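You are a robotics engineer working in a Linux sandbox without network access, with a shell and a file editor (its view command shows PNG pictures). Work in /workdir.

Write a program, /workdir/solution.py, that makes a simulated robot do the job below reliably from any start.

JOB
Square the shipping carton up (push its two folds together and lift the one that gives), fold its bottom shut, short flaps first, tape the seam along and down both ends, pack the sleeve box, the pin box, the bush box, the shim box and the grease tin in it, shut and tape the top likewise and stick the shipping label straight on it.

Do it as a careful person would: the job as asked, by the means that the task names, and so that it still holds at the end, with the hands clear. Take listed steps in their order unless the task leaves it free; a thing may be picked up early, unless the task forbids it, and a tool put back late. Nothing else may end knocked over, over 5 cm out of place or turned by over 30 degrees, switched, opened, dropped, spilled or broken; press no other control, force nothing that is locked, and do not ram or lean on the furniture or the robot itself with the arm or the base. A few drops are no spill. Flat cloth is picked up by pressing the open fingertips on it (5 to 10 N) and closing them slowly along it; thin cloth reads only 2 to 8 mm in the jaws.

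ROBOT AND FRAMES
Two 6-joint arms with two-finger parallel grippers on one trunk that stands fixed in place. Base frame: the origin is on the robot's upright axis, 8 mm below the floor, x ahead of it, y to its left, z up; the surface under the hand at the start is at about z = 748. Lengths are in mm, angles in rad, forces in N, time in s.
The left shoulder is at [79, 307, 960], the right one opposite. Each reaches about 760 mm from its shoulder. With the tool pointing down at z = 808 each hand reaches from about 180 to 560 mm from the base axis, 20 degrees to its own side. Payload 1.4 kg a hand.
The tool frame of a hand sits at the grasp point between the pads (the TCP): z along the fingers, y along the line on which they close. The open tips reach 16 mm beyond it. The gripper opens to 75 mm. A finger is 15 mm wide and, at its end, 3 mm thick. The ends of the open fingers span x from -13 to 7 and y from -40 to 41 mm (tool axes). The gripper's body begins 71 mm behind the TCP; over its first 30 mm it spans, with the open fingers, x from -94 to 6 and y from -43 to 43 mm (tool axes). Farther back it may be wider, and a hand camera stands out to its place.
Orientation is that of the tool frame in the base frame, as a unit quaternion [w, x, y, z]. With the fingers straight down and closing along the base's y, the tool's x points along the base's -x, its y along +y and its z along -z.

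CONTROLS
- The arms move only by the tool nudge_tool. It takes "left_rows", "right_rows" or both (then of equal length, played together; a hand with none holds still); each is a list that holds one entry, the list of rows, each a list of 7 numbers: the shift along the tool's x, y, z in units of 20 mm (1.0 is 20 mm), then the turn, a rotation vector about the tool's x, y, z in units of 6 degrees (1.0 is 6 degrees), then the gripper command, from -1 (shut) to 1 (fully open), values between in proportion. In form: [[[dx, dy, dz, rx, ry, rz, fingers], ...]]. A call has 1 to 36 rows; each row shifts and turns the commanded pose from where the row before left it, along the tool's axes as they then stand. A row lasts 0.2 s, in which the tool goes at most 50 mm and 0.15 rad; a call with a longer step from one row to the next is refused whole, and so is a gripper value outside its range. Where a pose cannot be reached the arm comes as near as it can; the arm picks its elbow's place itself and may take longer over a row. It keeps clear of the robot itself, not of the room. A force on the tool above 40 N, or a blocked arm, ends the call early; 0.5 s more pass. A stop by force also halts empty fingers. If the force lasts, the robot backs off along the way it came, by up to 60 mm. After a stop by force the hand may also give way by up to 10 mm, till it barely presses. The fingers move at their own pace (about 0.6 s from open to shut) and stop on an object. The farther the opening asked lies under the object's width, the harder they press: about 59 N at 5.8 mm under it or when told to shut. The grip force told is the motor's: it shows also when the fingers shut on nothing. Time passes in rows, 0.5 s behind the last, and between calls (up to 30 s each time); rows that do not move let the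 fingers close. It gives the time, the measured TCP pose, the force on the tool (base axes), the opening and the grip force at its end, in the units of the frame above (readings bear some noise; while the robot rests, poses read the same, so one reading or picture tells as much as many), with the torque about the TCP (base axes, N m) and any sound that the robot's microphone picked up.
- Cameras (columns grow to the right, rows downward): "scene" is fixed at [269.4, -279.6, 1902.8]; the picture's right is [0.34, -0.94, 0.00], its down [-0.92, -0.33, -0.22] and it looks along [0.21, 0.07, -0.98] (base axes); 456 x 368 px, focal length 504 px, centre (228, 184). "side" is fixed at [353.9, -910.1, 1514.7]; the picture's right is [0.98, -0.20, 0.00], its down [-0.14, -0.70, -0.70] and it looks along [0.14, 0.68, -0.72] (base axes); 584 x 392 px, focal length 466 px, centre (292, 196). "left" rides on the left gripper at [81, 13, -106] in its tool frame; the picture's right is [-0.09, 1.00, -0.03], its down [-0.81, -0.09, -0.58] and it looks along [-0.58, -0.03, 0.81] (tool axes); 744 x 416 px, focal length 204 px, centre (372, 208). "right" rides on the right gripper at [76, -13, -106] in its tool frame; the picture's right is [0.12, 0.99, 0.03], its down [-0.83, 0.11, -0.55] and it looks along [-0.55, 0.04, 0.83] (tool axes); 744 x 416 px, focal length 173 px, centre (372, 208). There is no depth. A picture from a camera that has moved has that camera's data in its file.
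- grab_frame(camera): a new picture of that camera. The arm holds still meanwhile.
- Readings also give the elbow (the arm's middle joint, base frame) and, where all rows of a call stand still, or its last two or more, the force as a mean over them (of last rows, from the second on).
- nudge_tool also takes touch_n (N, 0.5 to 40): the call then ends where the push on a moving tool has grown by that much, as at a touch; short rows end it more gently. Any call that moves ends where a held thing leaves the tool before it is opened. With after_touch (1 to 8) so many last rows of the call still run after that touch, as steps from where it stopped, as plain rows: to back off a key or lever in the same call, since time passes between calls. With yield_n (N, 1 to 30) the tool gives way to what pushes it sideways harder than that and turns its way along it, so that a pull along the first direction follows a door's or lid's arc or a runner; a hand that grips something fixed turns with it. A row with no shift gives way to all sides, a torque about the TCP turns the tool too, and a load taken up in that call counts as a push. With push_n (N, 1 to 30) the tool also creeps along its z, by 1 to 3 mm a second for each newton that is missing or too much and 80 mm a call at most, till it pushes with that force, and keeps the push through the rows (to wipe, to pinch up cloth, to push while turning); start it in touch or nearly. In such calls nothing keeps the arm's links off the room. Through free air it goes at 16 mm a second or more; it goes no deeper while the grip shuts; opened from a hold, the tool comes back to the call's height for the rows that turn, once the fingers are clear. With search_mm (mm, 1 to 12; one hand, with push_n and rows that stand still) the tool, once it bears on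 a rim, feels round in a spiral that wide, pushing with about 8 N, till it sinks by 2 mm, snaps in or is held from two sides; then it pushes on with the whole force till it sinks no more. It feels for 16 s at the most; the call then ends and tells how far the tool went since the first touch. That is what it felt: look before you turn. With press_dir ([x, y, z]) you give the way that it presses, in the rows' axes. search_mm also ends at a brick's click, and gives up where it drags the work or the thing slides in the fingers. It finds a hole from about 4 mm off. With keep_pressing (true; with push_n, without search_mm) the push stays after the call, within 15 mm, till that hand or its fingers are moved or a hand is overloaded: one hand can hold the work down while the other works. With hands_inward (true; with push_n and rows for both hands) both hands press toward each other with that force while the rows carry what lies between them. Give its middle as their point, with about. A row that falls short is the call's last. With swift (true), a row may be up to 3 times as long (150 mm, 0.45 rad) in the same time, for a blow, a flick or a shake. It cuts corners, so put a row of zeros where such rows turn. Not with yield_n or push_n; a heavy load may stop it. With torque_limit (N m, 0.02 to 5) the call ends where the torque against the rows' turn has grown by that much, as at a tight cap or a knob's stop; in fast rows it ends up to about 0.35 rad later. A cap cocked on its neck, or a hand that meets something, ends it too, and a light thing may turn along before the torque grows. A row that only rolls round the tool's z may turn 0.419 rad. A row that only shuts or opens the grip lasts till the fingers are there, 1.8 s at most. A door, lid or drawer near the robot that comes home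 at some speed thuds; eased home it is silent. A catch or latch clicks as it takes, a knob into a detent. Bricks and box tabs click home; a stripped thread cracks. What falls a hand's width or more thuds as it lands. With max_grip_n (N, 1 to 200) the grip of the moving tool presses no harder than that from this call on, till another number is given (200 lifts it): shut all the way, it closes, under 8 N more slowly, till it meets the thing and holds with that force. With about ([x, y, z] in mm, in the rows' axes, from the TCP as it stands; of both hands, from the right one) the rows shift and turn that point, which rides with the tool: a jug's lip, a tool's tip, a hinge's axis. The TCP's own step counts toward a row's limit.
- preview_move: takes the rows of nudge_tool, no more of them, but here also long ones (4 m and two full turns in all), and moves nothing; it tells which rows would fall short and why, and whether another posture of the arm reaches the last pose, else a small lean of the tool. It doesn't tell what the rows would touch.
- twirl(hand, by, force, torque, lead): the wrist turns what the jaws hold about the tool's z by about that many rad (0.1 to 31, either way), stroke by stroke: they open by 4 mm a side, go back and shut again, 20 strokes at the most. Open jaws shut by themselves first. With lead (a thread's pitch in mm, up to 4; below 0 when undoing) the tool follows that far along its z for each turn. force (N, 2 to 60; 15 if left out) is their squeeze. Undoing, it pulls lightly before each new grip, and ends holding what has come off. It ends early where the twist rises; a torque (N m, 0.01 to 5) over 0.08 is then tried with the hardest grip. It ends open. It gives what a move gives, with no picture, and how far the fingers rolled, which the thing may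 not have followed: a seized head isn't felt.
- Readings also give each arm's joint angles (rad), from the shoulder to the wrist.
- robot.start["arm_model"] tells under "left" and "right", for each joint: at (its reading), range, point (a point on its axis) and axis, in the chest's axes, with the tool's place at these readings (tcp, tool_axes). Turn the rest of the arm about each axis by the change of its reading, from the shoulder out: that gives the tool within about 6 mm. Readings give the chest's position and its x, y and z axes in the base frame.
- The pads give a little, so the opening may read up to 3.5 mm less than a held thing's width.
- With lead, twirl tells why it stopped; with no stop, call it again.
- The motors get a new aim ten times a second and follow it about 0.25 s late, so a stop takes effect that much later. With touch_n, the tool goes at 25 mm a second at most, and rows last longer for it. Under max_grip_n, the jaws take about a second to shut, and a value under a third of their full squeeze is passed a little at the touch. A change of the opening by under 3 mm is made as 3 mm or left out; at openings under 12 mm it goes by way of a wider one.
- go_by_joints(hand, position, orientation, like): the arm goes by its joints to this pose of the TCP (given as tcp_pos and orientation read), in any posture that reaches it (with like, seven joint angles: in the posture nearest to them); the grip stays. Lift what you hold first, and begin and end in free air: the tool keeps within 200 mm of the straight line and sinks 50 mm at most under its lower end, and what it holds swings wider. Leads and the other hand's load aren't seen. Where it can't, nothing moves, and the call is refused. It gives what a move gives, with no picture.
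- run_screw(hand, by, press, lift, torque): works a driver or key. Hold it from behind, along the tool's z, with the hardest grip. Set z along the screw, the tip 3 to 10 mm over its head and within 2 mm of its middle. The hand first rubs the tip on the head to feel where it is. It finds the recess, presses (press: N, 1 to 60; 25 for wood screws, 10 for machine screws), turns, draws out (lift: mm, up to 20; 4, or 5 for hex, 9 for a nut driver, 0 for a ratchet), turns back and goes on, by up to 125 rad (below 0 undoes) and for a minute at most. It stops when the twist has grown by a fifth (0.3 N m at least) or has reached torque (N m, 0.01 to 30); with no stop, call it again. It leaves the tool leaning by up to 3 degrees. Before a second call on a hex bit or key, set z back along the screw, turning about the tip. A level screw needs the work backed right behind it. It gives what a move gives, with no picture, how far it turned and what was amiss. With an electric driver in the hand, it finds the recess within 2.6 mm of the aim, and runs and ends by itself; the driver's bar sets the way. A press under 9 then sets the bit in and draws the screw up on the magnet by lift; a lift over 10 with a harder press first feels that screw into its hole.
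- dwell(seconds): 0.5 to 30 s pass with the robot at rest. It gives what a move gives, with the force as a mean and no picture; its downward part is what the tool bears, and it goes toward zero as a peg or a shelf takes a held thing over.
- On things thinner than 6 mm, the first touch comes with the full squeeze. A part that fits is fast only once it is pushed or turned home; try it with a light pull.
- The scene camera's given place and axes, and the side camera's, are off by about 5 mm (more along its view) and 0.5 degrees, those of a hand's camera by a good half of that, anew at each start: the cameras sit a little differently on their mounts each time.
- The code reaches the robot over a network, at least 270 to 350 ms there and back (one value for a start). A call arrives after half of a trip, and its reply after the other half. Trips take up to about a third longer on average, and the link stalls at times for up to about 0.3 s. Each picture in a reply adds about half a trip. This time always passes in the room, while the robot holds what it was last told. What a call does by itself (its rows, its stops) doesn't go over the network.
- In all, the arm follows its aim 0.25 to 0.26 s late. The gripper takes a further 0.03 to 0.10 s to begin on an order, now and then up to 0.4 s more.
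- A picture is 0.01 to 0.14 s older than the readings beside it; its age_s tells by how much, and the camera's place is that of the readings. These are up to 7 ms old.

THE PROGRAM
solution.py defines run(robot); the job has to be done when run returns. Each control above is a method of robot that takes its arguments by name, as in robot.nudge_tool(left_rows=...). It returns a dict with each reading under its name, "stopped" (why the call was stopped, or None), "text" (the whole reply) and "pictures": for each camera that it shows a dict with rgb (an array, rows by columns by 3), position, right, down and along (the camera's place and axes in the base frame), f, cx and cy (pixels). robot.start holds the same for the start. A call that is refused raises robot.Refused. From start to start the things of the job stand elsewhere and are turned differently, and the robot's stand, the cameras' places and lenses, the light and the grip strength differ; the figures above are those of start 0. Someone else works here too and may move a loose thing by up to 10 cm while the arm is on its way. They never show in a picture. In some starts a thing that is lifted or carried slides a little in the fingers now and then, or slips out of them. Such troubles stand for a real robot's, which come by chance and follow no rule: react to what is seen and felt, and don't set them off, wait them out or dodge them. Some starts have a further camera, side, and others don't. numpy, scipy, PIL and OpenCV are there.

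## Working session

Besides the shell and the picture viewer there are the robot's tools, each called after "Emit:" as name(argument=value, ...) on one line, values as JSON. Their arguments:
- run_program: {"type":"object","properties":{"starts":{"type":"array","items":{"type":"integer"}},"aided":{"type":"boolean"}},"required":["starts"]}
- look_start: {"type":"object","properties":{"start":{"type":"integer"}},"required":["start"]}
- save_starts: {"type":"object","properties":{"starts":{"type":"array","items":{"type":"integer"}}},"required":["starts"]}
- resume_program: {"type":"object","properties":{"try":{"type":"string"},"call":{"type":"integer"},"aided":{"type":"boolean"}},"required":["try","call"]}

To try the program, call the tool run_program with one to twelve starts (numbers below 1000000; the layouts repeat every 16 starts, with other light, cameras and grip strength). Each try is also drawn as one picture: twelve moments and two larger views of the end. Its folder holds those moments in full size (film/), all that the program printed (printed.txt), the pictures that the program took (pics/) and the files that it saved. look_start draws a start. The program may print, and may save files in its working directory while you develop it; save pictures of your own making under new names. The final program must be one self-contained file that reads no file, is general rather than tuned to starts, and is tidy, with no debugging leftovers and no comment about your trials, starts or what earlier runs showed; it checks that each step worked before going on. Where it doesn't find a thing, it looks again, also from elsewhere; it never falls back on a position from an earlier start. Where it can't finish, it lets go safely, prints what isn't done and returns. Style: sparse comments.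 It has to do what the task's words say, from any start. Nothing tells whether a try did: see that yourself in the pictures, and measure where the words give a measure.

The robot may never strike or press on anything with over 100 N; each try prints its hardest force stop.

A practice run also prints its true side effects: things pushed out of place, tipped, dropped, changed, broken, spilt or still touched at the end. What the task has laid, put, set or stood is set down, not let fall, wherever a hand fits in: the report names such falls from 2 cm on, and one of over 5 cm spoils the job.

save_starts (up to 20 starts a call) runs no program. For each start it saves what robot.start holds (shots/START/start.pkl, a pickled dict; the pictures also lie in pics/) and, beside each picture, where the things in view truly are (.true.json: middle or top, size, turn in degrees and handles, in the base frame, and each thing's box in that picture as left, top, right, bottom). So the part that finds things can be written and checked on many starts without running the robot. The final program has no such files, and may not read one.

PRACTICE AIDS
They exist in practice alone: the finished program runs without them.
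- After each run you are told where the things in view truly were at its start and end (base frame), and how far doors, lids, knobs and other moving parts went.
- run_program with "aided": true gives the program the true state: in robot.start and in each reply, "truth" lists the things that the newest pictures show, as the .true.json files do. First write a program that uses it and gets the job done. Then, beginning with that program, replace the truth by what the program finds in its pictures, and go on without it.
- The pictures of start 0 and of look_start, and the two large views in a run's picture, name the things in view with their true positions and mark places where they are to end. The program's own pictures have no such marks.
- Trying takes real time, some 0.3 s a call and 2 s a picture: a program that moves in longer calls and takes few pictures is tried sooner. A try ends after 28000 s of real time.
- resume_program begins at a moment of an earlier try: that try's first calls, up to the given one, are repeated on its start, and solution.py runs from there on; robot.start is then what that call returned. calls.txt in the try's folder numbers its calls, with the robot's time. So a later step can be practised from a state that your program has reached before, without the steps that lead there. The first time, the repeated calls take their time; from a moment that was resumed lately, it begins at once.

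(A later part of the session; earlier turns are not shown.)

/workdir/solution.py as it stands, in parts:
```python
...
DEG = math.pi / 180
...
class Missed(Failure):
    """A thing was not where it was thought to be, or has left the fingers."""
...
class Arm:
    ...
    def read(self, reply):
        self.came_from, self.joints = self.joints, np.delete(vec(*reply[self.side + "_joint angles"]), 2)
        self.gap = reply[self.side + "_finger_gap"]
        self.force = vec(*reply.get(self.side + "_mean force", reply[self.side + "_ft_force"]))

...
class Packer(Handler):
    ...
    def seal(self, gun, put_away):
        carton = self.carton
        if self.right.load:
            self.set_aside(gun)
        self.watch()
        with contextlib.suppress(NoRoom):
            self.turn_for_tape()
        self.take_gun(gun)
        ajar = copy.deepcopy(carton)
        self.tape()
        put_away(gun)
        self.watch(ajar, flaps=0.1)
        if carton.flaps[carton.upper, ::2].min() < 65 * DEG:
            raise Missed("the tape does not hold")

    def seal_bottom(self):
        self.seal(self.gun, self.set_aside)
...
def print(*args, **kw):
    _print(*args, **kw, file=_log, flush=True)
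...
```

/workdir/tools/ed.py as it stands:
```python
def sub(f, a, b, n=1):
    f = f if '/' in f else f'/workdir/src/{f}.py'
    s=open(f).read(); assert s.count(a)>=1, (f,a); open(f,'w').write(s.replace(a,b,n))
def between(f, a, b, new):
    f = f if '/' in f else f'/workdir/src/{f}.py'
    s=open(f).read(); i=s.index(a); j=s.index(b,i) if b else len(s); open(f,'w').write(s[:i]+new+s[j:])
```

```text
truly, at the start (base frame, mm): shipping carton middle [514.0, -278.0, 736.0], turned -103.0 degrees; sleeve box middle [499.0, -81.0, 749.0], turned -20.0 degrees; shipping carton inside top [473.0, -268.0, 812.0], turned -103.0 degrees; pin box middle [578.0, 187.0, 749.0], turned 3.0 degrees; bush box middle [423.0, 118.0, 751.0], turned -154.0 degrees; shim box middle [528.0, 56.0, 748.0], turned 34.0 degrees; grease tin middle [566.0, -31.0, 749.0], turned 101.0 degrees; shipping label middle [689.0, 29.0, 809.0], turned -90.0 degrees; shipping carton left bottom flap middle [442.0, -225.0, 742.0], turned to 0.0 degrees (shut 90.0, open 0.0); shipping carton front bottom flap middle [430.0, -258.0, 736.0], turned to 0.0 degrees (shut 90.0, open 0.0); shipping carton left wall middle [523.0, -244.0, 742.0], turned to 2.0 degrees (shut 90.0, open 0.0); shipping carton back bottom flap middle [396.0, -404.0, 745.0], turned to 0.0 degrees (shut 90.0, open 0.0); shipping carton right bottom flap middle [391.0, -439.0, 738.0], turned to -0.0 degrees (shut 90.0, open 0.0); shipping carton back wall middle [480.0, -424.0, 745.0], turned to 178.0 degrees (shut 90.0, open 0.0); shipping carton left top flap middle [603.0, -263.0, 742.0], turned to 0.0 degrees (shut 90.0, open 0.0); shipping carton right wall middle [472.0, -458.0, 738.0], turned to 2.0 degrees (shut 90.0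, open 0.0)
truly, at the end (base frame, mm): shipping carton middle [540.0, -164.0, 784.0], turned -50.0 degrees; sleeve box middle [445.0, -172.0, 756.0], turned 132.0 degrees; shipping carton inside top [481.0, -213.0, 742.0], turned -50.0 degrees; pin box middle [519.0, -248.0, 756.0], turned -45.0 degrees; bush box middle [435.0, -163.0, 788.0], turned 132.0 degrees; shim box middle [519.0, -265.0, 785.0], turned 132.0 degrees; grease tin middle [479.0, -217.0, 786.0], turned -101.0 degrees; shipping label middle [510.0, -192.0, 834.0], turned -140.0 degrees; shipping carton back top flap middle [450.0, -237.0, 832.0], turned to 90.2 degrees (shut 90.0, open 0.0); shipping carton back wall middle [421.0, -261.0, 784.0], turned to 89.5 degrees (shut 90.0, open 0.0); shipping carton right top flap middle [528.0, -269.0, 828.0], turned to 90.0 degrees (shut 90.0, open 0.0); shipping carton left top flap middle [433.0, -156.0, 828.0], turned to 90.0 degrees (shut 90.0, open 0.0); shipping carton back bottom flap middle [450.0, -237.0, 736.0], turned to 90.0 degrees (shut 90.0, open 0.0); shipping carton right wall middle [552.0, -298.0, 784.0], turned to 90.5 degrees (shut 90.0, open 0.0); shipping carton front top flap middle [510.0, -188.0, 832.0], turned to 90.3 degrees (shut 90.0, open 0.0); shipping carton left wall middle [409.0, -127.0, 784.0], turned to 90.5 degrees (shut 90.0, open 0.0)
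truly, parts that move: shipping carton left bottom flap turns from 90 (shut) to 0 (open) degrees: 0 at the start, 0 to 153.1 on the way, 89.7 at the end; shipping carton front bottom flap turns from 90 (shut) to 0 (open) degrees: 0 at the start, -1.6 to 90.2 on the way, 90 at the end; shipping carton left wall turns from 90 (shut) to 0 (open) degrees: 2 at the start, 2 to 118.6 on the way, 90.5 at the end; shipping carton back bottom flap turns from 90 (shut) to 0 (open) degrees: 0 at the start, -1.9 to 90.4 on the way, 90 at the end; shipping carton right bottom flap turns from 90 (shut) to 0 (open) degrees: -0 at the start, -0 to 152.2 on the way, 89.7 at the end; shipping carton back wall turns from 90 (shut) to 0 (open) degrees: 178 at the start, 45 to 178 on the way, 89.5 at the end; shipping carton left top flap turns from 90 (shut) to 0 (open) degrees: 0 at the start, -1.1 to 106.4 on the way, 90 at the end; shipping carton right wall turns from 90 (shut) to 0 (open) degrees: 2 at the start, 2 to 135 on the way, 90.5 at the end
```

```bash
cd /workdir; tools/rep 130 2>&1 | cut -c1-260; for s in 281 290; do echo; sed -n '/== seal_bottom/,$p' runs/130_start$s/log.txt | cut -c1-230; done
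```

```text
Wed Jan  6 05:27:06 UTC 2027
== 272 pin box has slipped;bush box has moved;label 0.86 [ 3. -4.8 -100.4] -1.1;
== 278 grease tin has slipped;label 0.83 [ 4.8 2.8 -100.4] -0.6;
== 279 pin box has slipped;label 0.85 [ 4.2 -0.1 -99.9] -0.2;
== 281 sleeve box has moved;FAIL pack ['pack:2110', 'repeat:1406', 'stow:2133', 'arrange:1436', 'adopt:810'] NoRoom('there is no room to pack the sleeve box');
== 282 label 0.81 [ 3.4 0.4 -99.9] -0.9;
== 284 sleeve box has slipped;sleeve box has moved;shim box has moved;shim box has slipped;label 0.83 [ -0. -2.2 -99.9] -0.1;
== 286 bush box has moved;label 0.8 [ 3.5 -0. -99.9] -0.1;
== 287 label 0.8 [ 6.1 0.1 -100.5] -1.3;
== 289 sleeve box has slipped;sleeve box has slipped;label 0.75 [ 1.1 1.6 -99.9] 0.1;
== 290 FAIL pack ['pack:2110', 'repeat:1406', 'stow:2133', 'arrange:1436', 'adopt:810'] NoRoom('there is no room to pack the sleeve box');
== 291 tape gun has slipped;label 0.79 [ -2. -1.9 -100.6] 0.1;
== 292 grease tin has moved;label 0.77 [ 4.2 -2.6 -99.9] -0.3;
130:284 slee 556 [  3  15   1  -2 174] | 
130:272 front=6@420(turn_over-8)
130:278 front=7@314(turn_over-8)
130:291 right=-7@604(pack-13)

== seal_bottom call 368 t 820 ................(snap)
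move the carton [75.1  0.  16.  35.  25.   0.   0.5] 1.0 
w=90.2 in [454, -193, 907, -82] tilt 90 [-2.4  0.1  0.4] [-3.1  5.5 -3.9]
watch [ 441.5 -198.5  868.1] [1.5 1.5] -0.1 89.8 [80. 90. 89. 90.] [0.84, 0.81, 0.8] w=90.2 in [454, -194, 906, -82] tilt 90
move the carton [79.1 41.9  0.  24.7 36.   0.   0.1] 0.76 
  roll 1 ltf=6.2 rtf=0.0 ftf=? ktf=? in [472, -194, 933, -81] tilt 103 [-5.  -5.6  6.8] [-3.4  4.1 -1. ]
  roll 2 ltf=6.2 rtf=0.0 ftf=? ktf=? in [490, -191, 936, -82] tilt 118 [-3.8 -4.9  5.4] [-3.1  4.3 -0.2]
  roll 3 ltf=6.2 rtf=0.0 ftf=? ktf=? in [504, -189, 928, -82] tilt 133 [-2.7 -4.6  7.7] [-4.1  4.5 -0.6]
  roll 4 ltf=6.2 rtf=0.0 ftf=? ktf=? in [516, -186, 898, -82] tilt 148 [-2.  -4.5  7.1] [-2.4  4.7  0.1]
  roll 5 ltf=6.2 rtf=0.0 ftf=? ktf=? in [524, -184, 866, -82] tilt 163 [-1.1 -2.9  5.1] [-2.3  5.2  1.9]
  roll 6 ltf=6.2 rtf=0.0 ftf=? ktf=? in [526, -184, 820, -82] tilt 179 [-3.9 -3.8  0.3] [-4.7  5.8 -1.4]
w=90.2 in [526, -184, 820, -82] tilt 179 [-3.9 -3.8  0.3] [-4.7  5.8 -1.4]
watch [ 471.9 -195.5  824.3] [-3.2 -1.6] -0.2 90.3 [80. 90. 89. 90.] [0.92, 0.88, 0.63] w=90.2 in [526, -183, 819, -82] tilt 180
stand the carton up [  3.8 -21.7] 0.95 
w=90.2 in [558, -179, 814, -82] tilt 153 [-0.9  0.5 -3.6] 2.6
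w=90.2 in [407, -195, 829, -72] tilt 128 [ 0.9 -1.1  2.1] 2.6
w=90.2 in [434, -178, 775, -71] tilt 111 [-3.4  0.5 -2.6] 2.6
watch [ 410.2 -179.5  808.5] [-9.8  5.5] 8.3 90.5 [-1.  0.  1.  5.] [0.54, 0.49] w=90.2 in [422, -175, 748, -63] tilt 90
== turn_over call 420 t 954 
pack the sleeve box [ 9.7 -0.7  0.8 -9.7  2.1] -0.44 -0.44 6r link | -0.44 6r ball[52, 0, -127]@[359, -75, 896] | -0.09 5r ball[35, 0, -127]@[366, -90, 939]
FAIL pack ['pack:2110', 'repeat:1406', 'stow:2133', 'arrange:1436', 'adopt:810'] NoRoom('there is no room to pack the sleeve box')
== fail call 420 t 954 

== seal_bottom call 274 t 632 ..............(snap)
move the carton [75.1  0.  16.  35.  25.   0.   0.5] 1.0 
w=91.1 in [442, -203, 903, -83] tilt 90 [0.5 1.3 0.1] [-3.7  5.  -2.6]
watch [ 441.4 -194.4  865.2] [1.4 5.6] -0.6 94.0 [73. 89. 79. 88.] [0.69, 0.64, 0.63] w=91.1 in [442, -203, 902, -83] tilt 90
move the carton [78.9 33.8  0.  21.8 41.5  0.   0.4] 0.91 
  roll 1 ltf=1.3 rtf=-0.0 ftf=? ktf=? in [460, -197, 925, -84] tilt 104 [-1.6 -2.2  1.7] [-2.7  5.   4.6]
  roll 2 ltf=1.3 rtf=-0.0 ftf=? ktf=? in [477, -197, 928, -84] tilt 118 [-1.1 -3.   6.1] [-3.3  4.9  1.9]
  roll 3 ltf=1.3 rtf=-0.0 ftf=? ktf=? in [492, -195, 917, -84] tilt 133 [ 0.1 -2.8  5.6] [-2.7  4.8  1.1]
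  roll 4 ltf=1.3 rtf=-0.0 ftf=? ktf=? in [504, -192, 888, -84] tilt 148 [ 0.3 -1.8  4.3] [-1.2  5.1  4.4]
  roll 5 ltf=1.3 rtf=-0.0 ftf=? ktf=? in [512, -192, 855, -84] tilt 164 [ 1.3 -1.6  3.6] [-2.   5.4  4. ]
  roll 6 ltf=1.3 rtf=-0.0 ftf=? ktf=? in [515, -191, 816, -84] tilt 179 [-0.6 -1.9 -1.2] [-3.5  4.8 -0.6]
w=91.1 in [515, -191, 816, -84] tilt 179 [-0.6 -1.9 -1.2] [-3.5  4.8 -0.6]
watch [ 472.3 -188.4  819.4] [-2.8  1.7] -0.3 91.7 [73. 89. 79. 88.] [0.81, 0.78, 0.74] w=91.1 in [517, -190, 815, -84] tilt 180
stand the carton up [  5.4 -21.7] 0.92 
w=91.1 in [559, -186, 810, -83] tilt 153 [-1.   1.  -6.2] 2.7
w=91.1 in [401, -203, 834, -73] tilt 128 [ 0.5 -0.8  2.9] 2.7
w=91.1 in [434, -188, 772, -72] tilt 113 [-4.2 -1.7 -6. ] 2.7
watch [ 427.2 -184.4  808.5] [7.2 0.6] 0.8 91.0 [-2. -0.  6. -0.] [0.51, 0.23] w=91.1 in [430, -189, 744, -72] tilt 90
== turn_over call 322 t 756 
pack the sleeve box [15.6  0.2 -1.   4.5  1.3] -0.49 -0.49 6r link | -0.02 6r ball[-85, -34, -81]@[429, -83, 878] | -0.01 5r ball[-85, -34, -81]@[429, -83, 918]
FAIL pack ['pack:2110', 'repeat:1406', 'stow:2133', 'arrange:1436', 'adopt:810'] NoRoom('there is no room to pack the sleeve box')
== fail call 322 t 756 
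```

```bash
cd /workdir && for f in runs/1{26,27,30}_*/log.txt; do grep -B1 '== seal_' $f | grep watch | sed "s|^watch [^]]*] [^]]*]|${f:5:12}|; s/w=.*//" ; done | awk '{print}' | paste - - | cut -c1-150; sed -n 548,556p src/job.py; grep -n "flaps" src/job.py | cut -c1-160
```

```text
126_start260 -2.3 92.5 [90. 90. 90. 90.] [0.92, 0.88, 0.76] 	126_start260 0.3 90.9 [88. 90. 88. 90.] [0.89, 0.84, 0.74] 
126_start261 0.3 92.1 [89. 90. 90. 90.] [0.87, 0.83, 0.82] 	126_start261 0.2 90.4 [88. 90. 90. 90.] [0.91, 0.88, 0.79] 
126_start262 0.4 89.4 [91. 90. 90. 90.] [0.93, 0.89, 0.8] 	126_start262 0.1 89.5 [88. 90. 90. 90.] [0.86, 0.82, 0.76] 
126_start263 0.8 88.5 [88. 90. 89. 90.] [0.87, 0.83, 0.66] 	126_start263 -0.3 89.3 [89. 90. 88. 90.] [0.8, 0.76, 0.63] 
126_start264 -1.2 90.7 [90. 89. 90. 90.] [0.92, 0.88, 0.71] 	126_start264 0.0 90.7 [88. 90. 90. 90.] [0.93, 0.89, 0.79] 
126_start265 -0.2 91.4 [89. 90. 88. 90.] [0.93, 0.89, 0.87] 	126_start265 0.4 90.7 [88. 90. 89. 90.] [0.89, 0.85, 0.61] 
126_start266 0.7 87.7 [89. 90. 90. 90.] [0.89, 0.86, 0.81] 	126_start266 -0.1 88.9 [89. 90. 89. 90.] [0.91, 0.87, 0.76] 
126_start267 1.3 89.5 [88. 90. 90. 90.] [0.81, 0.77, 0.14] 	126_start267 -0.2 89.1 [90. 90. 88. 90.] [0.88, 0.84, 0.79] 
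126_start268 0.1 89.3 [90. 90. 90. 90.] [0.9, 0.86, 0.83] 	126_start268 -0.1 89.0 [89. 90. 89. 90.] [0.95, 0.91, 0.79] 
126_start270 0.5 90.3 [91. 90. 90. 90.] [0.88, 0.85, 0.75] 	126_start270 -0.3 90.3 [89. 90. 84. 90.] [0.84, 0.8, 0.66] 
127_start269 0.7 89.9 [89. 90. 90. 90.] [0.83, 0.79, 0.76] 	127_start269 -0.2 90.4 [90. 90. 89. 90.] [0.82, 0.78, 0.68] 
127_start271 -2.0 92.2 [90. 90. 89. 90.] [0.88, 0.83, 0.74] 	127_start271 -0.2 90.7 [91. 90. 90. 90.] [0.86, 0.81, 0.73] 
127_start273 0.2 89.6 [88. 90. 90. 90.] [0.84, 0.8, 0.68] 	127_start273 -0.3 89.7 [90. 90. 89. 90.] [0.77, 0.73, 0.7] 
127_start274 0.1 92.1 [89. 90. 90. 90.] [0.86, 0.82, 0.62] 	127_start274 0.4 90.4 [91. 90. 90. 90.] [0.86, 0.82, 0.67] 
127_start275 0.9 87.8 [89. 90. 88. 90.] [0.91, 0.86, 0.83] 	127_start275 -0.2 89.1 [88. 90. 89. 90.] [0.96, 0.92, 0.85] 
127_start276 0.7 90.5 [89. 90. 90. 90.] [0.96, 0.92, 0.78] 	127_start276 -0.2 90.1 [88. 90. 88. 90.] [0.94, 0.9, 0.82] 
127_start277 0.2 91.6 [90. 89. 90. 90.] [0.95, 0.91, 0.9] 	127_start277 0.1 90.6 [89. 90. 90. 91.] [0.92, 0.87, 0.54] 
127_start280 0.4 89.4 [90. 90. 91. 90.] [0.96, 0.92, 0.92] 	127_start280 -0.1 89.6 [89. 90. 90. 90.] [0.9, 0.86, 0.84] 
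127_start283 0.8 89.7 [88. 90. 90. 90.] [0.84, 0.8, 0.67] 	127_start283 -0.1 89.7 [90. 90. 90. 90.] [0.58, 0.54, 0.57] 
127_start284 0.5 89.9 [89. 90. 91. 90.] [0.87, 0.82, 0.71] 	127_start284 -0.6 90.2 [92. 90. 86. 90.] [0.92, 0.88, 0.77] 
127_start285 0.7 89.5 [90. 90. 90. 90.] [0.82, 0.79, 0.65] 	127_start285 -0.1 88.9 [90. 90. 89. 90.] [0.8, 0.76, 0.63] 
130_start272 1.0 90.7 [90. 90. 90. 90.] [0.92, 0.88, 0.82] 	130_start272 -0.3 90.5 [89. 90. 89. 90.] [0.93, 0.89, 0.76] 
130_start278 -0.4 89.9 [88. 90. 89. 90.] [0.96, 0.92, 0.82] 	130_start278 -0.0 89.8 [91. 90. 90. 90.] [0.92, 0.88, 0.63] 
130_start279 0.2 88.6 [89. 90. 89. 90.] [0.86, 0.8, 0.77] 	130_start279 0.0 88.8 [91. 90. 88. 90.] [0.86, 0.78, 0.67] 
130_start281 -0.1 90.4 [80. 90. 89. 90.] [0.95, 0.91, 0.84] 	130_start282 0.3 90.6 [91. 90. 91. 90.] [0.85, 0.81, 0.7] 
130_start282 0.1 90.4 [89. 90. 88. 90.] [0.85, 0.83, 0.7] 	130_start284 1.7 87.1 [90. 90. 90. 90.] [0.88, 0.85, 0.63] 
130_start284 0.2 89.3 [92. 90. 86. 90.] [0.94, 0.9, 0.83] 	130_start286 -0.0 90.9 [90. 90. 90. 90.] [0.93, 0.88, 0.74] 
130_start286 -0.3 90.8 [90. 90. 90. 90.] [0.86, 0.82, 0.64] 	130_start287 -0.4 89.8 [89. 90. 91. 90.] [0.93, 0.89, 0.75] 
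130_start287 -0.2 90.0 [91. 90. 88. 90.] [0.94, 0.91, 0.74] 	130_start289 -0.5 88.9 [89. 90. 90. 90.] [0.84, 0.8, 0.54] 
130_start289 -0.1 89.2 [92. 90. 90. 90.] [0.85, 0.81, 0.68] 	130_start290 0.0 91.1 [73. 89. 79. 88.] [0.74, 0.7, 0.77] 
130_start291 0.2 89.9 [90. 90. 90. 90.] [0.88, 0.84, 0.81] 	130_start291 -0.1 89.7 [88. 90. 89. 90.] [0.92, 0.89, 0.8] 
130_start292 -0.6 92.5 [90. 90. 90. 90.] [0.93, 0.88, 0.8] 	130_start292 0.2 90.3 [90. 90. 90. 90.] [0.95, 0.91, 0.78] 
                             "tape the seam")
        self.travel(left, *straddle(62, *style[:3], 70))
        self.settle(left)
        self.go(left, straddle(36, *style[:3], 70), (*straddle(0, *style[:3]), -16 * EZ), speed=25, rest=1)
        self.raise_gun(right)
        self.travel(right, *roller(-150, low, -3)[:3], around)
        self.check_hold(right)
        self.heard, right.edge = [], roller_edge(right.hold)
        for attempt in attempts(lambda: self.heard, "the tape does not stick", 3):
208:        self.watch(*[before] * (reached < 90), opening=0.1, flaps=0.1)
306:        """Follows the flaps from their first angles (one for each hand), pushing as hard as they turn out to need,
327:        """Folds two opposite flaps at once, so that the pushes cancel. The right hand's flap faces this way."""
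331:        start = min(0, *carton.flaps[carton.upper, numbers] / DEG + 5)
369:        poses = functools.partial(pose, self.arrange(plan, low, high, "fold the flaps"))
374:            carton.flaps[carton.upper, numbers[0]] = aid * DEG
386:        carton.flaps[carton.upper, numbers] = 0.59 * reached * DEG
387:        views = self.watch(before, flaps=0.05 * np.eye(2)[:, [carton.upper]])
390:        note("  flaps", carton.flaps[carton.upper] / DEG)
392:        return stayed and carton.flaps[carton.upper, numbers].min() > (0.59 * goal - 14) * DEG
395:        """Lays the right fingers along both short flaps, clear of a long flap at this angle; gives the way out."""
398:        carton.flaps[carton.upper, 1::2] = 88 * DEG
399:        flaps = carton.flaps.copy()
400:        flaps[carton.upper] = np.roll([angle, 150, -7, 150], number) * DEG
401:        blocks = carton.bodies(flaps=flaps)
409:        style = self.arrange(plan, (-60, -24, -30, -22), (-52, 20, 6, 8), "hold the short flaps down", least=-0.2)
421:    def fold_short_flaps(self):
425:    def fold_long_flaps(self):
426:        aid = 38 if self.carton.upper and self.carton.flaps[1, ::2].max() < 20 * DEG else None
442:        self.make_room(Packer.fold_short_flaps)
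446:        for fold in (Packer.fold_short_flaps, Packer.fold_long_flaps):
447:            for _ in attempts(folded, "the flaps do not stay folded", 2):
457:        self.watch(flaps=[[0], [0.15]])
502:            self.watch(flaps=[[0], [0.1]])
508:        flaps = carton.flaps.copy()
509:        flaps[carton.upper] = 90 * DEG
510:        blocks = carton.bodies(flaps=flaps)
597:        carton.flaps = flaps
686:        ghost.flaps[0] = 90 * DEG
711:        self.watch(ajar, flaps=0.1)
712:        if carton.flaps[carton.upper, ::2].min() < 65 * DEG:
```

```bash
cd /workdir && python3 - <<'E'
exec(open('/workdir/tools/ed.py').read())
sub('job','''            raise Missed("the tape does not hold")
''','''            raise Missed("the tape does not hold")
        carton.flaps[carton.upper] = 90 * DEG
''')
E
./build.py final && python3 tools/lint.py; wc -l solution.py; grep -n "note(\|snap(\|tell(\|truth\|open(\|pickle" solution.py; cp solution.py /tmp/final_131.py; rm -rf /tmp/src_131; cp -r src /tmp/src_131; python3 -c "
import runpy; m=runpy.run_path('/workdir/solution.py'); print('ok', callable(m['run']))"; free -m | head -2
```

```text
unused seek {'allowed'}
once []
undefined set()
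2368 lines; >125: 0 max 120
['# It turns under the fingertips only while it slides.']
2367 solution.py
ok True
               total        used        free      shared  buff/cache   available
Mem:            3984         468        3369          13         420        3515
```

Emit:
run_program(starts=[293,294,296,297,299,300,301,303,304,305,306,308], aided=false)

```text
start 293: the program ran to its end; ended at 1679 s after 739 calls; force stops 0; side effects: none; picture: runs/131_start293/film.png
truly, at the start (base frame, mm): shipping carton middle [347.0, -76.0, 751.0], turned -85.0 degrees; sleeve box middle [289.0, 115.0, 764.0], turned -4.0 degrees; shipping carton inside top [305.0, -80.0, 828.0], turned -85.0 degrees; pin box middle [309.0, 198.0, 764.0], turned 24.0 degrees; bush box middle [371.0, 390.0, 766.0], turned 45.0 degrees; shim box middle [406.0, 299.0, 762.0], turned -170.0 degrees; grease tin middle [262.0, 263.0, 764.0], turned -141.0 degrees; shipping label middle [432.0, 133.0, 824.0], turned -79.0 degrees; shipping carton left bottom flap middle [262.0, -48.0, 757.0], turned to 0.0 degrees (shut 90.0, open 0.0); shipping carton front bottom flap middle [261.0, -84.0, 751.0], turned to 0.0 degrees (shut 90.0, open 0.0); shipping carton left wall middle [344.0, -41.0, 757.0], turned to 2.0 degrees (shut 90.0, open 0.0); shipping carton left top flap middle [426.0, -34.0, 757.0], turned to 0.0 degrees (shut 90.0, open 0.0); shipping carton front top flap middle [433.0, -69.0, 751.0], turned to 0.0 degrees (shut 90.0, open 0.0); shipping carton back bottom flap middle [274.0, -233.0, 760.0], turned to 0.0 degrees (shut 90.0, open 0.0); shipping carton back wall middle [360.0, -226.0, 760.0], turned to 178.0 degrees (shut 90.0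, open 0.0); label feeder middle [457.0, 138.0, 787.0], turned -79.0 degrees
truly, at the end (base frame, mm): shipping carton middle [504.0, -170.0, 799.0], turned -51.0 degrees; sleeve box middle [411.0, -181.0, 771.0], turned -51.0 degrees; shipping carton inside top [445.0, -218.0, 757.0], turned -51.0 degrees; pin box middle [475.0, -260.0, 771.0], turned -50.0 degrees; bush box middle [400.0, -165.0, 802.0], turned 130.0 degrees; grease tin middle [444.0, -221.0, 800.0], turned 46.0 degrees; shipping label middle [470.0, -191.0, 849.0], turned -140.0 degrees; shipping carton back top flap middle [414.0, -242.0, 847.0], turned to 90.1 degrees (shut 90.0, open 0.0); shipping carton back wall middle [384.0, -266.0, 799.0], turned to 89.5 degrees (shut 90.0, open 0.0); shipping carton right top flap middle [491.0, -275.0, 843.0], turned to 90.0 degrees (shut 90.0, open 0.0); shipping carton left top flap middle [397.0, -161.0, 843.0], turned to 90.0 degrees (shut 90.0, open 0.0); shipping carton back bottom flap middle [414.0, -242.0, 751.0], turned to 90.0 degrees (shut 90.0, open 0.0); shipping carton front top flap middle [474.0, -194.0, 847.0], turned to 90.3 degrees (shut 90.0, open 0.0); red tape gun middle [535.0, -466.0, 778.0], turned -30.0 degrees; shipping carton left wall middle [373.0, -131.0, 799.0], turned to 90.5 degrees (shut 90.0, open 0.0); shipping carton left bottom flap middle [397.0, -161.0, 755.0], turned to 89.7 degrees (shut 90.0, open 0.0)
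truly, parts that move: shipping carton left bottom flap turns from 90 (shut) to 0 (open) degrees: 0 at the start, 0 to 153.3 on the way, 89.7 at the end; shipping carton front bottom flap turns from 90 (shut) to 0 (open) degrees: 0 at the start, 0 to 90.3 on the way, 90 at the end; shipping carton left wall turns from 90 (shut) to 0 (open) degrees: 2 at the start, 2 to 135 on the way, 90.5 at the end; shipping carton left top flap turns from 90 (shut) to 0 (open) degrees: 0 at the start, -0.6 to 104 on the way, 90 at the end; shipping carton front top flap turns from 90 (shut) to 0 (open) degrees: 0 at the start, -0.9 to 90.3 on the way, 90.3 at the end; shipping carton back bottom flap turns from 90 (shut) to 0 (open) degrees: 0 at the start, -1.4 to 90.4 on the way, 90 at the end; shipping carton back wall turns from 90 (shut) to 0 (open) degrees: 178 at the start, 45 to 178 on the way, 89.5 at the end; shipping carton right bottom flap turns from 90 (shut) to 0 (open) degrees: -0 at the start, -1.8 to 150.5 on the way, 89.7 at the end

start 294: the program ran to its end; ended at 1673 s after 757 calls; force stops 0; side effects: none; picture: runs/131_start294/film.png
truly, at the start (base frame, mm): shipping carton middle [510.0, -92.0, 750.0], turned -80.0 degrees; sleeve box middle [406.0, 142.0, 762.0], turned -83.0 degrees; shipping carton inside top [469.0, -99.0, 826.0], turned -80.0 degrees; pin box middle [507.0, 183.0, 762.0], turned 64.0 degrees; bush box middle [390.0, 277.0, 764.0], turned 160.0 degrees; shim box middle [563.0, 117.0, 761.0], turned 174.0 degrees; grease tin middle [547.0, 291.0, 763.0], turned 33.0 degrees; shipping label middle [667.0, 138.0, 823.0], turned -92.0 degrees; shipping carton left bottom flap middle [423.0, -72.0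, 756.0], turned to 0.0 degrees (shut 90.0, open 0.0); shipping carton front bottom flap middle [426.0, -107.0, 750.0], turned to 0.0 degrees (shut 90.0, open 0.0); shipping carton left wall middle [504.0, -57.0, 756.0], turned to 2.0 degrees (shut 90.0, open 0.0); shipping carton back bottom flap middle [453.0, -255.0, 759.0], turned to 0.0 degrees (shut 90.0, open 0.0); shipping carton back wall middle [538.0, -239.0, 759.0], turned to 178.0 degrees (shut 90.0, open 0.0); shipping carton left top flap middle [585.0, -42.0, 756.0], turned to 0.0 degrees (shut 90.0, open 0.0); shipping carton front top flap middle [595.0, -76.0, 750.0], turned to 0.0 degrees (shut 90.0, open 0.0); label feeder middle [693.0, 137.0, 785.0], turned -92.0 degrees
truly, at the end (base frame, mm): shipping carton middle [521.0, -162.0, 798.0], turned -52.0 degrees; sleeve box middle [427.0, -175.0, 769.0], turned 128.0 degrees; pin box middle [494.0, -252.0, 769.0], turned -52.0 degrees; bush box middle [420.0, -166.0, 800.0], turned 128.0 degrees; shim box middle [502.0, -265.0, 797.0], turned -53.0 degrees; grease tin middle [461.0, -215.0, 799.0], turned 15.0 degrees; shipping label middle [491.0, -189.0, 848.0], turned -141.0 degrees; shipping carton back top flap middle [433.0, -236.0, 846.0], turned to 90.1 degrees (shut 90.0, open 0.0); shipping carton back wall middle [403.0, -260.0, 798.0], turned to 91.1 degrees (shut 90.0, open 0.0); shipping carton right top flap middle [507.0, -269.0, 842.0], turned to 89.8 degrees (shut 90.0, open 0.0); shipping carton left top flap middle [417.0, -153.0, 842.0], turned to 89.8 degrees (shut 90.0, open 0.0); shipping carton back bottom flap middle [433.0, -236.0, 750.0], turned to 90.0 degrees (shut 90.0, open 0.0); shipping carton front top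 flap middle [492.0, -186.0, 846.0], turned to 90.2 degrees (shut 90.0, open 0.0); red tape gun middle [539.0, -491.0, 777.0], turned -20.0 degrees; shipping carton left wall middle [392.0, -124.0, 798.0], turned to 88.9 degrees (shut 90.0, open 0.0); shipping carton left bottom flap middle [417.0, -153.0, 753.0], turned to 89.7 degrees (shut 90.0, open 0.0)
truly, parts that move: shipping carton left bottom flap turns from 90 (shut) to 0 (open) degrees: 0 at the start, 0 to 146.6 on the way, 89.7 at the end; shipping carton front bottom flap turns from 90 (shut) to 0 (open) degrees: 0 at the start, 0 to 90.4 on the way, 90 at the end; shipping carton left wall turns from 90 (shut) to 0 (open) degrees: 2 at the start, 2 to 135 on the way, 88.9 at the end; shipping carton back bottom flap turns from 90 (shut) to 0 (open) degrees: 0 at the start, -2.4 to 90.3 on the way, 90 at the end; shipping carton back wall turns from 90 (shut) to 0 (open) degrees: 178 at the start, 45 to 178 on the way, 91.1 at the end; shipping carton left top flap turns from 90 (shut) to 0 (open) degrees: 0 at the start, -1.2 to 108.4 on the way, 89.8 at the end; shipping carton front top flap turns from 90 (shut) to 0 (open) degrees: 0 at the start, -0.8 to 90.2 on the way, 90.2 at the end; shipping carton right bottom flap turns from 90 (shut) to 0 (open) degrees: -0 at the start, -0 to 152.2 on the way, 89.7 at the end

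start 296: the program ran to its end; ended at 1898 s after 874 calls; force stops 0; side effects: none; picture: runs/131_start296/film.png
truly, at the start (base frame, mm): sleeve box middle [582.0, 61.0, 757.0], turned 64.0 degrees; shipping carton inside top [488.0, -93.0, 822.0], turned -105.0 degrees; pin box middle [452.0, 152.0, 757.0], turned 93.0 degrees; bush box middle [462.0, 58.0, 759.0], turned -179.0 degrees; shim box middle [529.0, 276.0, 756.0], turned 32.0 degrees; grease tin middle [654.0, 263.0, 759.0], turned 18.0 degrees; shipping label middle [732.0, 102.0, 819.0], turned -60.0 degrees; shipping carton front bottom flap middle [445.0, -81.0, 745.0], turned to 0.0 degrees (shut 90.0, open 0.0); shipping carton back bottom flap middle [406.0, -226.0, 754.0], turned to 0.0 degrees (shut 90.0, open 0.0); shipping carton left bottom flap middle [458.0, -48.0, 752.0], turned to 0.0 degrees (shut 90.0, open 0.0); shipping carton right bottom flap middle [401.0, -261.0, 748.0], turned to -0.0 degrees (shut 90.0, open 0.0); shipping carton back wall middle [489.0, -248.0, 754.0], turned to 178.0 degrees (shut 90.0, open 0.0); shipping carton left wall middle [538.0, -70.0, 752.0], turned to 2.0 degrees (shut 90.0, open 0.0); shipping carton right wall middle [480.0, -282.0, 748.0], turned to 2.0 degrees (shut 90.0, open 0.0); shipping carton front top flap middle [612.0, -126.0, 745.0], turned to 0.0 degrees (shut 90.0, open 0.0); shipping carton left top flap middle [617.0, -91.0, 752.0], turned to 0.0 degrees (shut 90.0, open 0.0)
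truly, at the end (base frame, mm): shipping carton middle [523.0, -162.0, 793.0], turned -49.0 degrees; sleeve box middle [431.0, -176.0, 764.0], turned -49.0 degrees; shipping carton inside top [465.0, -212.0, 751.0], turned -49.0 degrees; pin box middle [498.0, -246.0, 764.0], turned 132.0 degrees; bush box middle [418.0, -161.0, 794.0], turned 131.0 degrees; shim box middle [505.0, -261.0, 791.0], turned 131.0 degrees; grease tin middle [464.0, -213.0, 794.0], turned 172.0 degrees; shipping label middle [491.0, -195.0, 843.0], turned -140.0 degrees; shipping carton back wall middle [405.0, -261.0, 793.0], turned to 89.2 degrees (shut 90.0, open 0.0); shipping carton back top flap middle [434.0, -236.0, 841.0], turned to 90.2 degrees (shut 90.0, open 0.0); shipping carton right top flap middle [513.0, -267.0, 838.0], turned to 90.0 degrees (shut 90.0, open 0.0); shipping carton left top flap middle [415.0, -156.0, 838.0], turned to 90.0 degrees (shut 90.0, open 0.0); shipping carton back bottom flap middle [434.0, -236.0, 745.0], turned to 90.0 degrees (shut 90.0, open 0.0); shipping carton right wall middle [537.0, -296.0, 793.0], turned to 90.8 degrees (shut 90.0, open 0.0); shipping carton front top flap middle [494.0, -187.0, 841.0], turned to 90.3 degrees (shut 90.0, open 0.0); shipping carton left wall middle [391.0, -127.0, 793.0], turned to 90.8 degrees (shut 90.0, open 0.0)
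truly, parts that move: shipping carton front bottom flap turns from 90 (shut) to 0 (open) degrees: 0 at the start, 0 to 90.4 on the way, 90 at the end; shipping carton back bottom flap turns from 90 (shut) to 0 (open) degrees: 0 at the start, -1.2 to 90.4 on the way, 90 at the end; shipping carton left bottom flap turns from 90 (shut) to 0 (open) degrees: 0 at the start, 0 to 151.3 on the way, 89.7 at the end; shipping carton right bottom flap turns from 90 (shut) to 0 (open) degrees: -0 at the start, -0 to 155.2 on the way, 89.7 at the end; shipping carton back wall turns from 90 (shut) to 0 (open) degrees: 178 at the start, 45 to 178 on the way, 89.2 at the end; shipping carton left wall turns from 90 (shut) to 0 (open) degrees: 2 at the start, 2 to 92.4 on the way, 90.8 at the end; shipping carton right wall turns from 90 (shut) to 0 (open) degrees: 2 at the start, 2 to 135 on the way, 90.8 at the end; shipping carton front top flap turns from 90 (shut) to 0 (open) degrees: 0 at the start, -1.3 to 90.3 on the way, 90.3 at the end

start 297: the program ran to its end; ended at 2028 s after 924 calls; force stops 0; side effects: none; picture: runs/131_start297/film.png
truly, at the start (base frame, mm): shipping carton middle [510.0, -198.0, 742.0], turned -76.0 degrees; sleeve box middle [391.0, 7.0, 754.0], turned 149.0 degrees; shipping carton inside top [470.0, -209.0, 819.0], turned -76.0 degrees; pin box middle [339.0, 101.0, 754.0], turned -10.0 degrees; bush box middle [364.0, 198.0, 756.0], turned 12.0 degrees; shim box middle [470.0, 105.0, 753.0], turned -93.0 degrees; grease tin middle [489.0, -14.0, 756.0], turned -78.0 degrees; shipping label middle [579.0, 40.0, 816.0], turned -74.0 degrees; shipping carton left bottom flap middle [422.0, -184.0,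 749.0], turned to 0.0 degrees (shut 90.0, open 0.0); shipping carton front bottom flap middle [427.0, -219.0, 742.0], turned to 0.0 degrees (shut 90.0, open 0.0); shipping carton left wall middle [502.0, -164.0, 749.0], turned to 2.0 degrees (shut 90.0, open 0.0); shipping carton back bottom flap middle [463.0, -365.0, 751.0], turned to 0.0 degrees (shut 90.0, open 0.0); shipping carton left top flap middle [582.0, -144.0, 749.0], turned to 0.0 degrees (shut 90.0, open 0.0); shipping carton front top flap middle [594.0, -177.0, 742.0], turned to 0.0 degrees (shut 90.0, open 0.0); shipping carton back wall middle [547.0, -344.0, 751.0], turned to 178.0 degrees (shut 90.0, open 0.0); label feeder middle [604.0, 47.0, 778.0], turned -74.0 degrees
truly, at the end (base frame, mm): shipping carton middle [518.0, -158.0, 790.0], turned -51.0 degrees; sleeve box middle [422.0, -173.0, 761.0], turned -49.0 degrees; shipping carton inside top [459.0, -207.0, 748.0], turned -51.0 degrees; pin box middle [491.0, -245.0, 761.0], turned -50.0 degrees; shim box middle [499.0, -259.0, 788.0], turned -51.0 degrees; grease tin middle [459.0, -211.0, 790.0], turned -57.0 degrees; shipping label middle [489.0, -187.0, 841.0], turned -140.0 degrees; shipping carton back top flap middle [431.0, -234.0, 838.0], turned to 90.1 degrees (shut 90.0, open 0.0); shipping carton back wall middle [402.0, -258.0, 790.0], turned to 91.3 degrees (shut 90.0, open 0.0); shipping carton right top flap middle [506.0, -266.0, 835.0], turned to 90.0 degrees (shut 90.0, open 0.0); shipping carton left top flap middle [414.0, -151.0, 835.0], turned to 90.0 degrees (shut 90.0, open 0.0); shipping carton back bottom flap middle [431.0, -234.0, 742.0], turned to 90.0 degrees (shut 90.0, open 0.0); shipping carton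 front top flap middle [489.0, -183.0, 838.0], turned to 90.3 degrees (shut 90.0, open 0.0); red tape gun middle [559.0, -530.0, 769.0], turned 40.0 degrees; shipping carton left wall middle [389.0, -122.0, 790.0], turned to 88.7 degrees (shut 90.0, open 0.0); shipping carton left bottom flap middle [414.0, -151.0, 746.0], turned to 89.7 degrees (shut 90.0, open 0.0)
truly, parts that move: shipping carton left bottom flap turns from 90 (shut) to 0 (open) degrees: 0 at the start, -0.1 to 146.8 on the way, 89.7 at the end; shipping carton front bottom flap turns from 90 (shut) to 0 (open) degrees: 0 at the start, -0.8 to 90.3 on the way, 90 at the end; shipping carton left wall turns from 90 (shut) to 0 (open) degrees: 2 at the start, 2 to 135 on the way, 88.7 at the end; shipping carton back bottom flap turns from 90 (shut) to 0 (open) degrees: 0 at the start, -1.9 to 90.3 on the way, 90 at the end; shipping carton left top flap turns from 90 (shut) to 0 (open) degrees: 0 at the start, -0.8 to 111.1 on the way, 90 at the end; shipping carton front top flap turns from 90 (shut) to 0 (open) degrees: 0 at the start, -1 to 90.3 on the way, 90.3 at the end; shipping carton back wall turns from 90 (shut) to 0 (open) degrees: 178 at the start, 45 to 178 on the way, 91.3 at the end; shipping carton back top flap turns from 90 (shut) to 0 (open) degrees: 0 at the start, -12.4 to 90.3 on the way, 90.1 at the end

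start 299: the program ran to its end; ended at 2013 s after 915 calls; force stops 0; side effects: none; picture: runs/131_start299/film.png
truly, at the start (base frame, mm): shipping carton middle [452.0, -324.0, 736.0], turned -99.0 degrees; sleeve box middle [344.0, -115.0, 748.0], turned -22.0 degrees; shipping carton inside top [411.0, -317.0, 813.0], turned -99.0 degrees; pin box middle [356.0, -5.0, 748.0], turned -13.0 degrees; bush box middle [387.0, 83.0, 750.0], turned 176.0 degrees; shim box middle [513.0, 121.0, 747.0], turned 78.0 degrees; grease tin middle [465.0, -124.0, 750.0], turned -170.0 degrees; shipping label middle [613.0, -49.0, 809.0], turned -95.0 degrees; shipping carton left bottom flap middle [377.0, -276.0, 743.0], turned to 0.0 degrees (shut 90.0, open 0.0); shipping carton front bottom flap middle [367.0, -310.0, 736.0], turned to 0.0 degrees (shut 90.0, open 0.0); shipping carton left wall middle [458.0, -289.0, 743.0], turned to 2.0 degrees (shut 90.0, open 0.0); shipping carton back bottom flap middle [343.0, -457.0, 745.0], turned to 0.0 degrees (shut 90.0, open 0.0); shipping carton left top flap middle [539.0, -303.0, 743.0], turned to 0.0 degrees (shut 90.0, open 0.0); shipping carton front top flap middle [538.0, -338.0, 736.0], turned to 0.0 degrees (shut 90.0, open 0.0); shipping carton back wall middle [428.0, -472.0, 745.0], turned to 178.0 degrees (shut 90.0, open 0.0); shipping carton back top flap middle [513.0, -486.0, 745.0], turned to 0.0 degrees (shut 90.0, open 0.0)
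truly, at the end (base frame, mm): shipping carton middle [529.0, -206.0, 784.0], turned -51.0 degrees; sleeve box middle [438.0, -219.0, 755.0], turned -51.0 degrees; shipping carton inside top [470.0, -255.0, 742.0], turned -51.0 degrees; pin box middle [501.0, -297.0, 755.0], turned 129.0 degrees; bush box middle [428.0, -207.0, 785.0], turned 129.0 degrees; shim box middle [510.0, -311.0, 782.0], turned -50.0 degrees; grease tin middle [470.0, -260.0, 784.0], turned -25.0 degrees; shipping label middle [496.0, -232.0, 835.0], turned -141.0 degrees; shipping carton back top flap middle [439.0, -278.0, 832.0], turned to 90.2 degrees (shut 90.0, open 0.0); shipping carton back wall middle [409.0, -302.0, 784.0], turned to 89.7 degrees (shut 90.0, open 0.0); shipping carton right top flap middle [516.0, -311.0, 828.0], turned to 90.0 degrees (shut 90.0, open 0.0); shipping carton left top flap middle [423.0, -197.0, 828.0], turned to 90.0 degrees (shut 90.0, open 0.0); shipping carton front top flap middle [500.0, -230.0, 832.0], turned to 90.3 degrees (shut 90.0, open 0.0); shipping carton back bottom flap middle [439.0, -278.0, 736.0], turned to 90.0 degrees (shut 90.0, open 0.0); shipping carton left wall middle [399.0, -167.0, 784.0], turned to 90.3 degrees (shut 90.0, open 0.0); shipping carton left bottom flap middle [423.0, -197.0, 740.0], turned to 89.7 degrees (shut 90.0, open 0.0)
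truly, parts that move: shipping carton left bottom flap turns from 90 (shut) to 0 (open) degrees: 0 at the start, 0 to 148.9 on the way, 89.7 at the end; shipping carton front bottom flap turns from 90 (shut) to 0 (open) degrees: 0 at the start, 0 to 90.3 on the way, 90 at the end; shipping carton left wall turns from 90 (shut) to 0 (open) degrees: 2 at the start, 2 to 135 on the way, 90.3 at the end; shipping carton back bottom flap turns from 90 (shut) to 0 (open) degrees: 0 at the start, -1.1 to 90.3 on the way, 90 at the end; shipping carton left top flap turns from 90 (shut) to 0 (open) degrees: 0 at the start, -1.2 to 110.5 on the way, 90 at the end; shipping carton front top flap turns from 90 (shut) to 0 (open) degrees: 0 at the start, -0.4 to 90.3 on the way, 90.3 at the end; shipping carton back wall turns from 90 (shut) to 0 (open) degrees: 178 at the start, 45 to 178 on the way, 89.7 at the end; shipping carton back top flap turns from 90 (shut) to 0 (open) degrees: 0 at the start, 0 to 90.3 on the way, 90.2 at the end

start 300: the program ran to its end; ended at 1812 s after 829 calls; force stops 0; side effects: none; picture: runs/131_start300/film.png
truly, at the start (base frame, mm): shipping carton middle [515.0, -272.0, 741.0], turned -108.0 degrees; sleeve box middle [403.0, -51.0, 754.0], turned -31.0 degrees; shipping carton inside top [475.0, -259.0, 818.0], turned -108.0 degrees; pin box middle [361.0, 77.0, 754.0], turned 43.0 degrees; bush box middle [452.0, 43.0, 757.0], turned -81.0 degrees; shim box middle [524.0, 59.0, 753.0], turned 9.0 degrees; grease tin middle [633.0, -161.0, 754.0], turned 27.0 degrees; shipping label middle [605.0, -46.0, 815.0], turned -94.0 degrees; shipping carton left bottom flap middle [447.0, -213.0, 748.0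], turned to 0.0 degrees (shut 90.0, open 0.0); shipping carton front bottom flap middle [433.0, -245.0, 741.0], turned to 0.0 degrees (shut 90.0, open 0.0); shipping carton back bottom flap middle [386.0, -388.0, 750.0], turned to 0.0 degrees (shut 90.0, open 0.0); shipping carton left wall middle [526.0, -239.0, 748.0], turned to 2.0 degrees (shut 90.0, open 0.0); shipping carton right bottom flap middle [379.0, -422.0, 744.0], turned to -0.0 degrees (shut 90.0, open 0.0); shipping carton back wall middle [468.0, -414.0, 750.0], turned to 178.0 degrees (shut 90.0, open 0.0); shipping carton right wall middle [457.0, -448.0, 744.0], turned to 2.0 degrees (shut 90.0, open 0.0); shipping carton left top flap middle [604.0, -264.0, 748.0], turned to 0.0 degrees (shut 90.0, open 0.0)
truly, at the end (base frame, mm): shipping carton middle [519.0, -200.0, 789.0], turned -50.0 degrees; sleeve box middle [429.0, -215.0, 761.0], turned 129.0 degrees; shipping carton inside top [460.0, -249.0, 747.0], turned -50.0 degrees; pin box middle [499.0, -293.0, 762.0], turned -50.0 degrees; bush box middle [417.0, -203.0, 793.0], turned -51.0 degrees; shim box middle [503.0, -305.0, 790.0], turned 129.0 degrees; grease tin middle [461.0, -254.0, 791.0], turned 123.0 degrees; shipping label middle [485.0, -232.0, 840.0], turned -140.0 degrees; shipping carton back top flap middle [432.0, -276.0, 838.0], turned to 90.2 degrees (shut 90.0, open 0.0); shipping carton back wall middle [403.0, -301.0, 789.0], turned to 91.2 degrees (shut 90.0, open 0.0); shipping carton right top flap middle [508.0, -307.0, 834.0], turned to 90.0 degrees (shut 90.0, open 0.0); shipping carton left top flap middle [415.0, -193.0, 834.0], turned to 90.0 degrees (shut 90.0, open 0.0); shipping carton front top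 flap middle [490.0, -225.0, 837.0], turned to 90.3 degrees (shut 90.0, open 0.0); shipping carton back bottom flap middle [432.0, -276.0, 741.0], turned to 90.0 degrees (shut 90.0, open 0.0); shipping carton right wall middle [533.0, -336.0, 789.0], turned to 88.8 degrees (shut 90.0, open 0.0); shipping carton left wall middle [389.0, -165.0, 789.0], turned to 88.8 degrees (shut 90.0, open 0.0)
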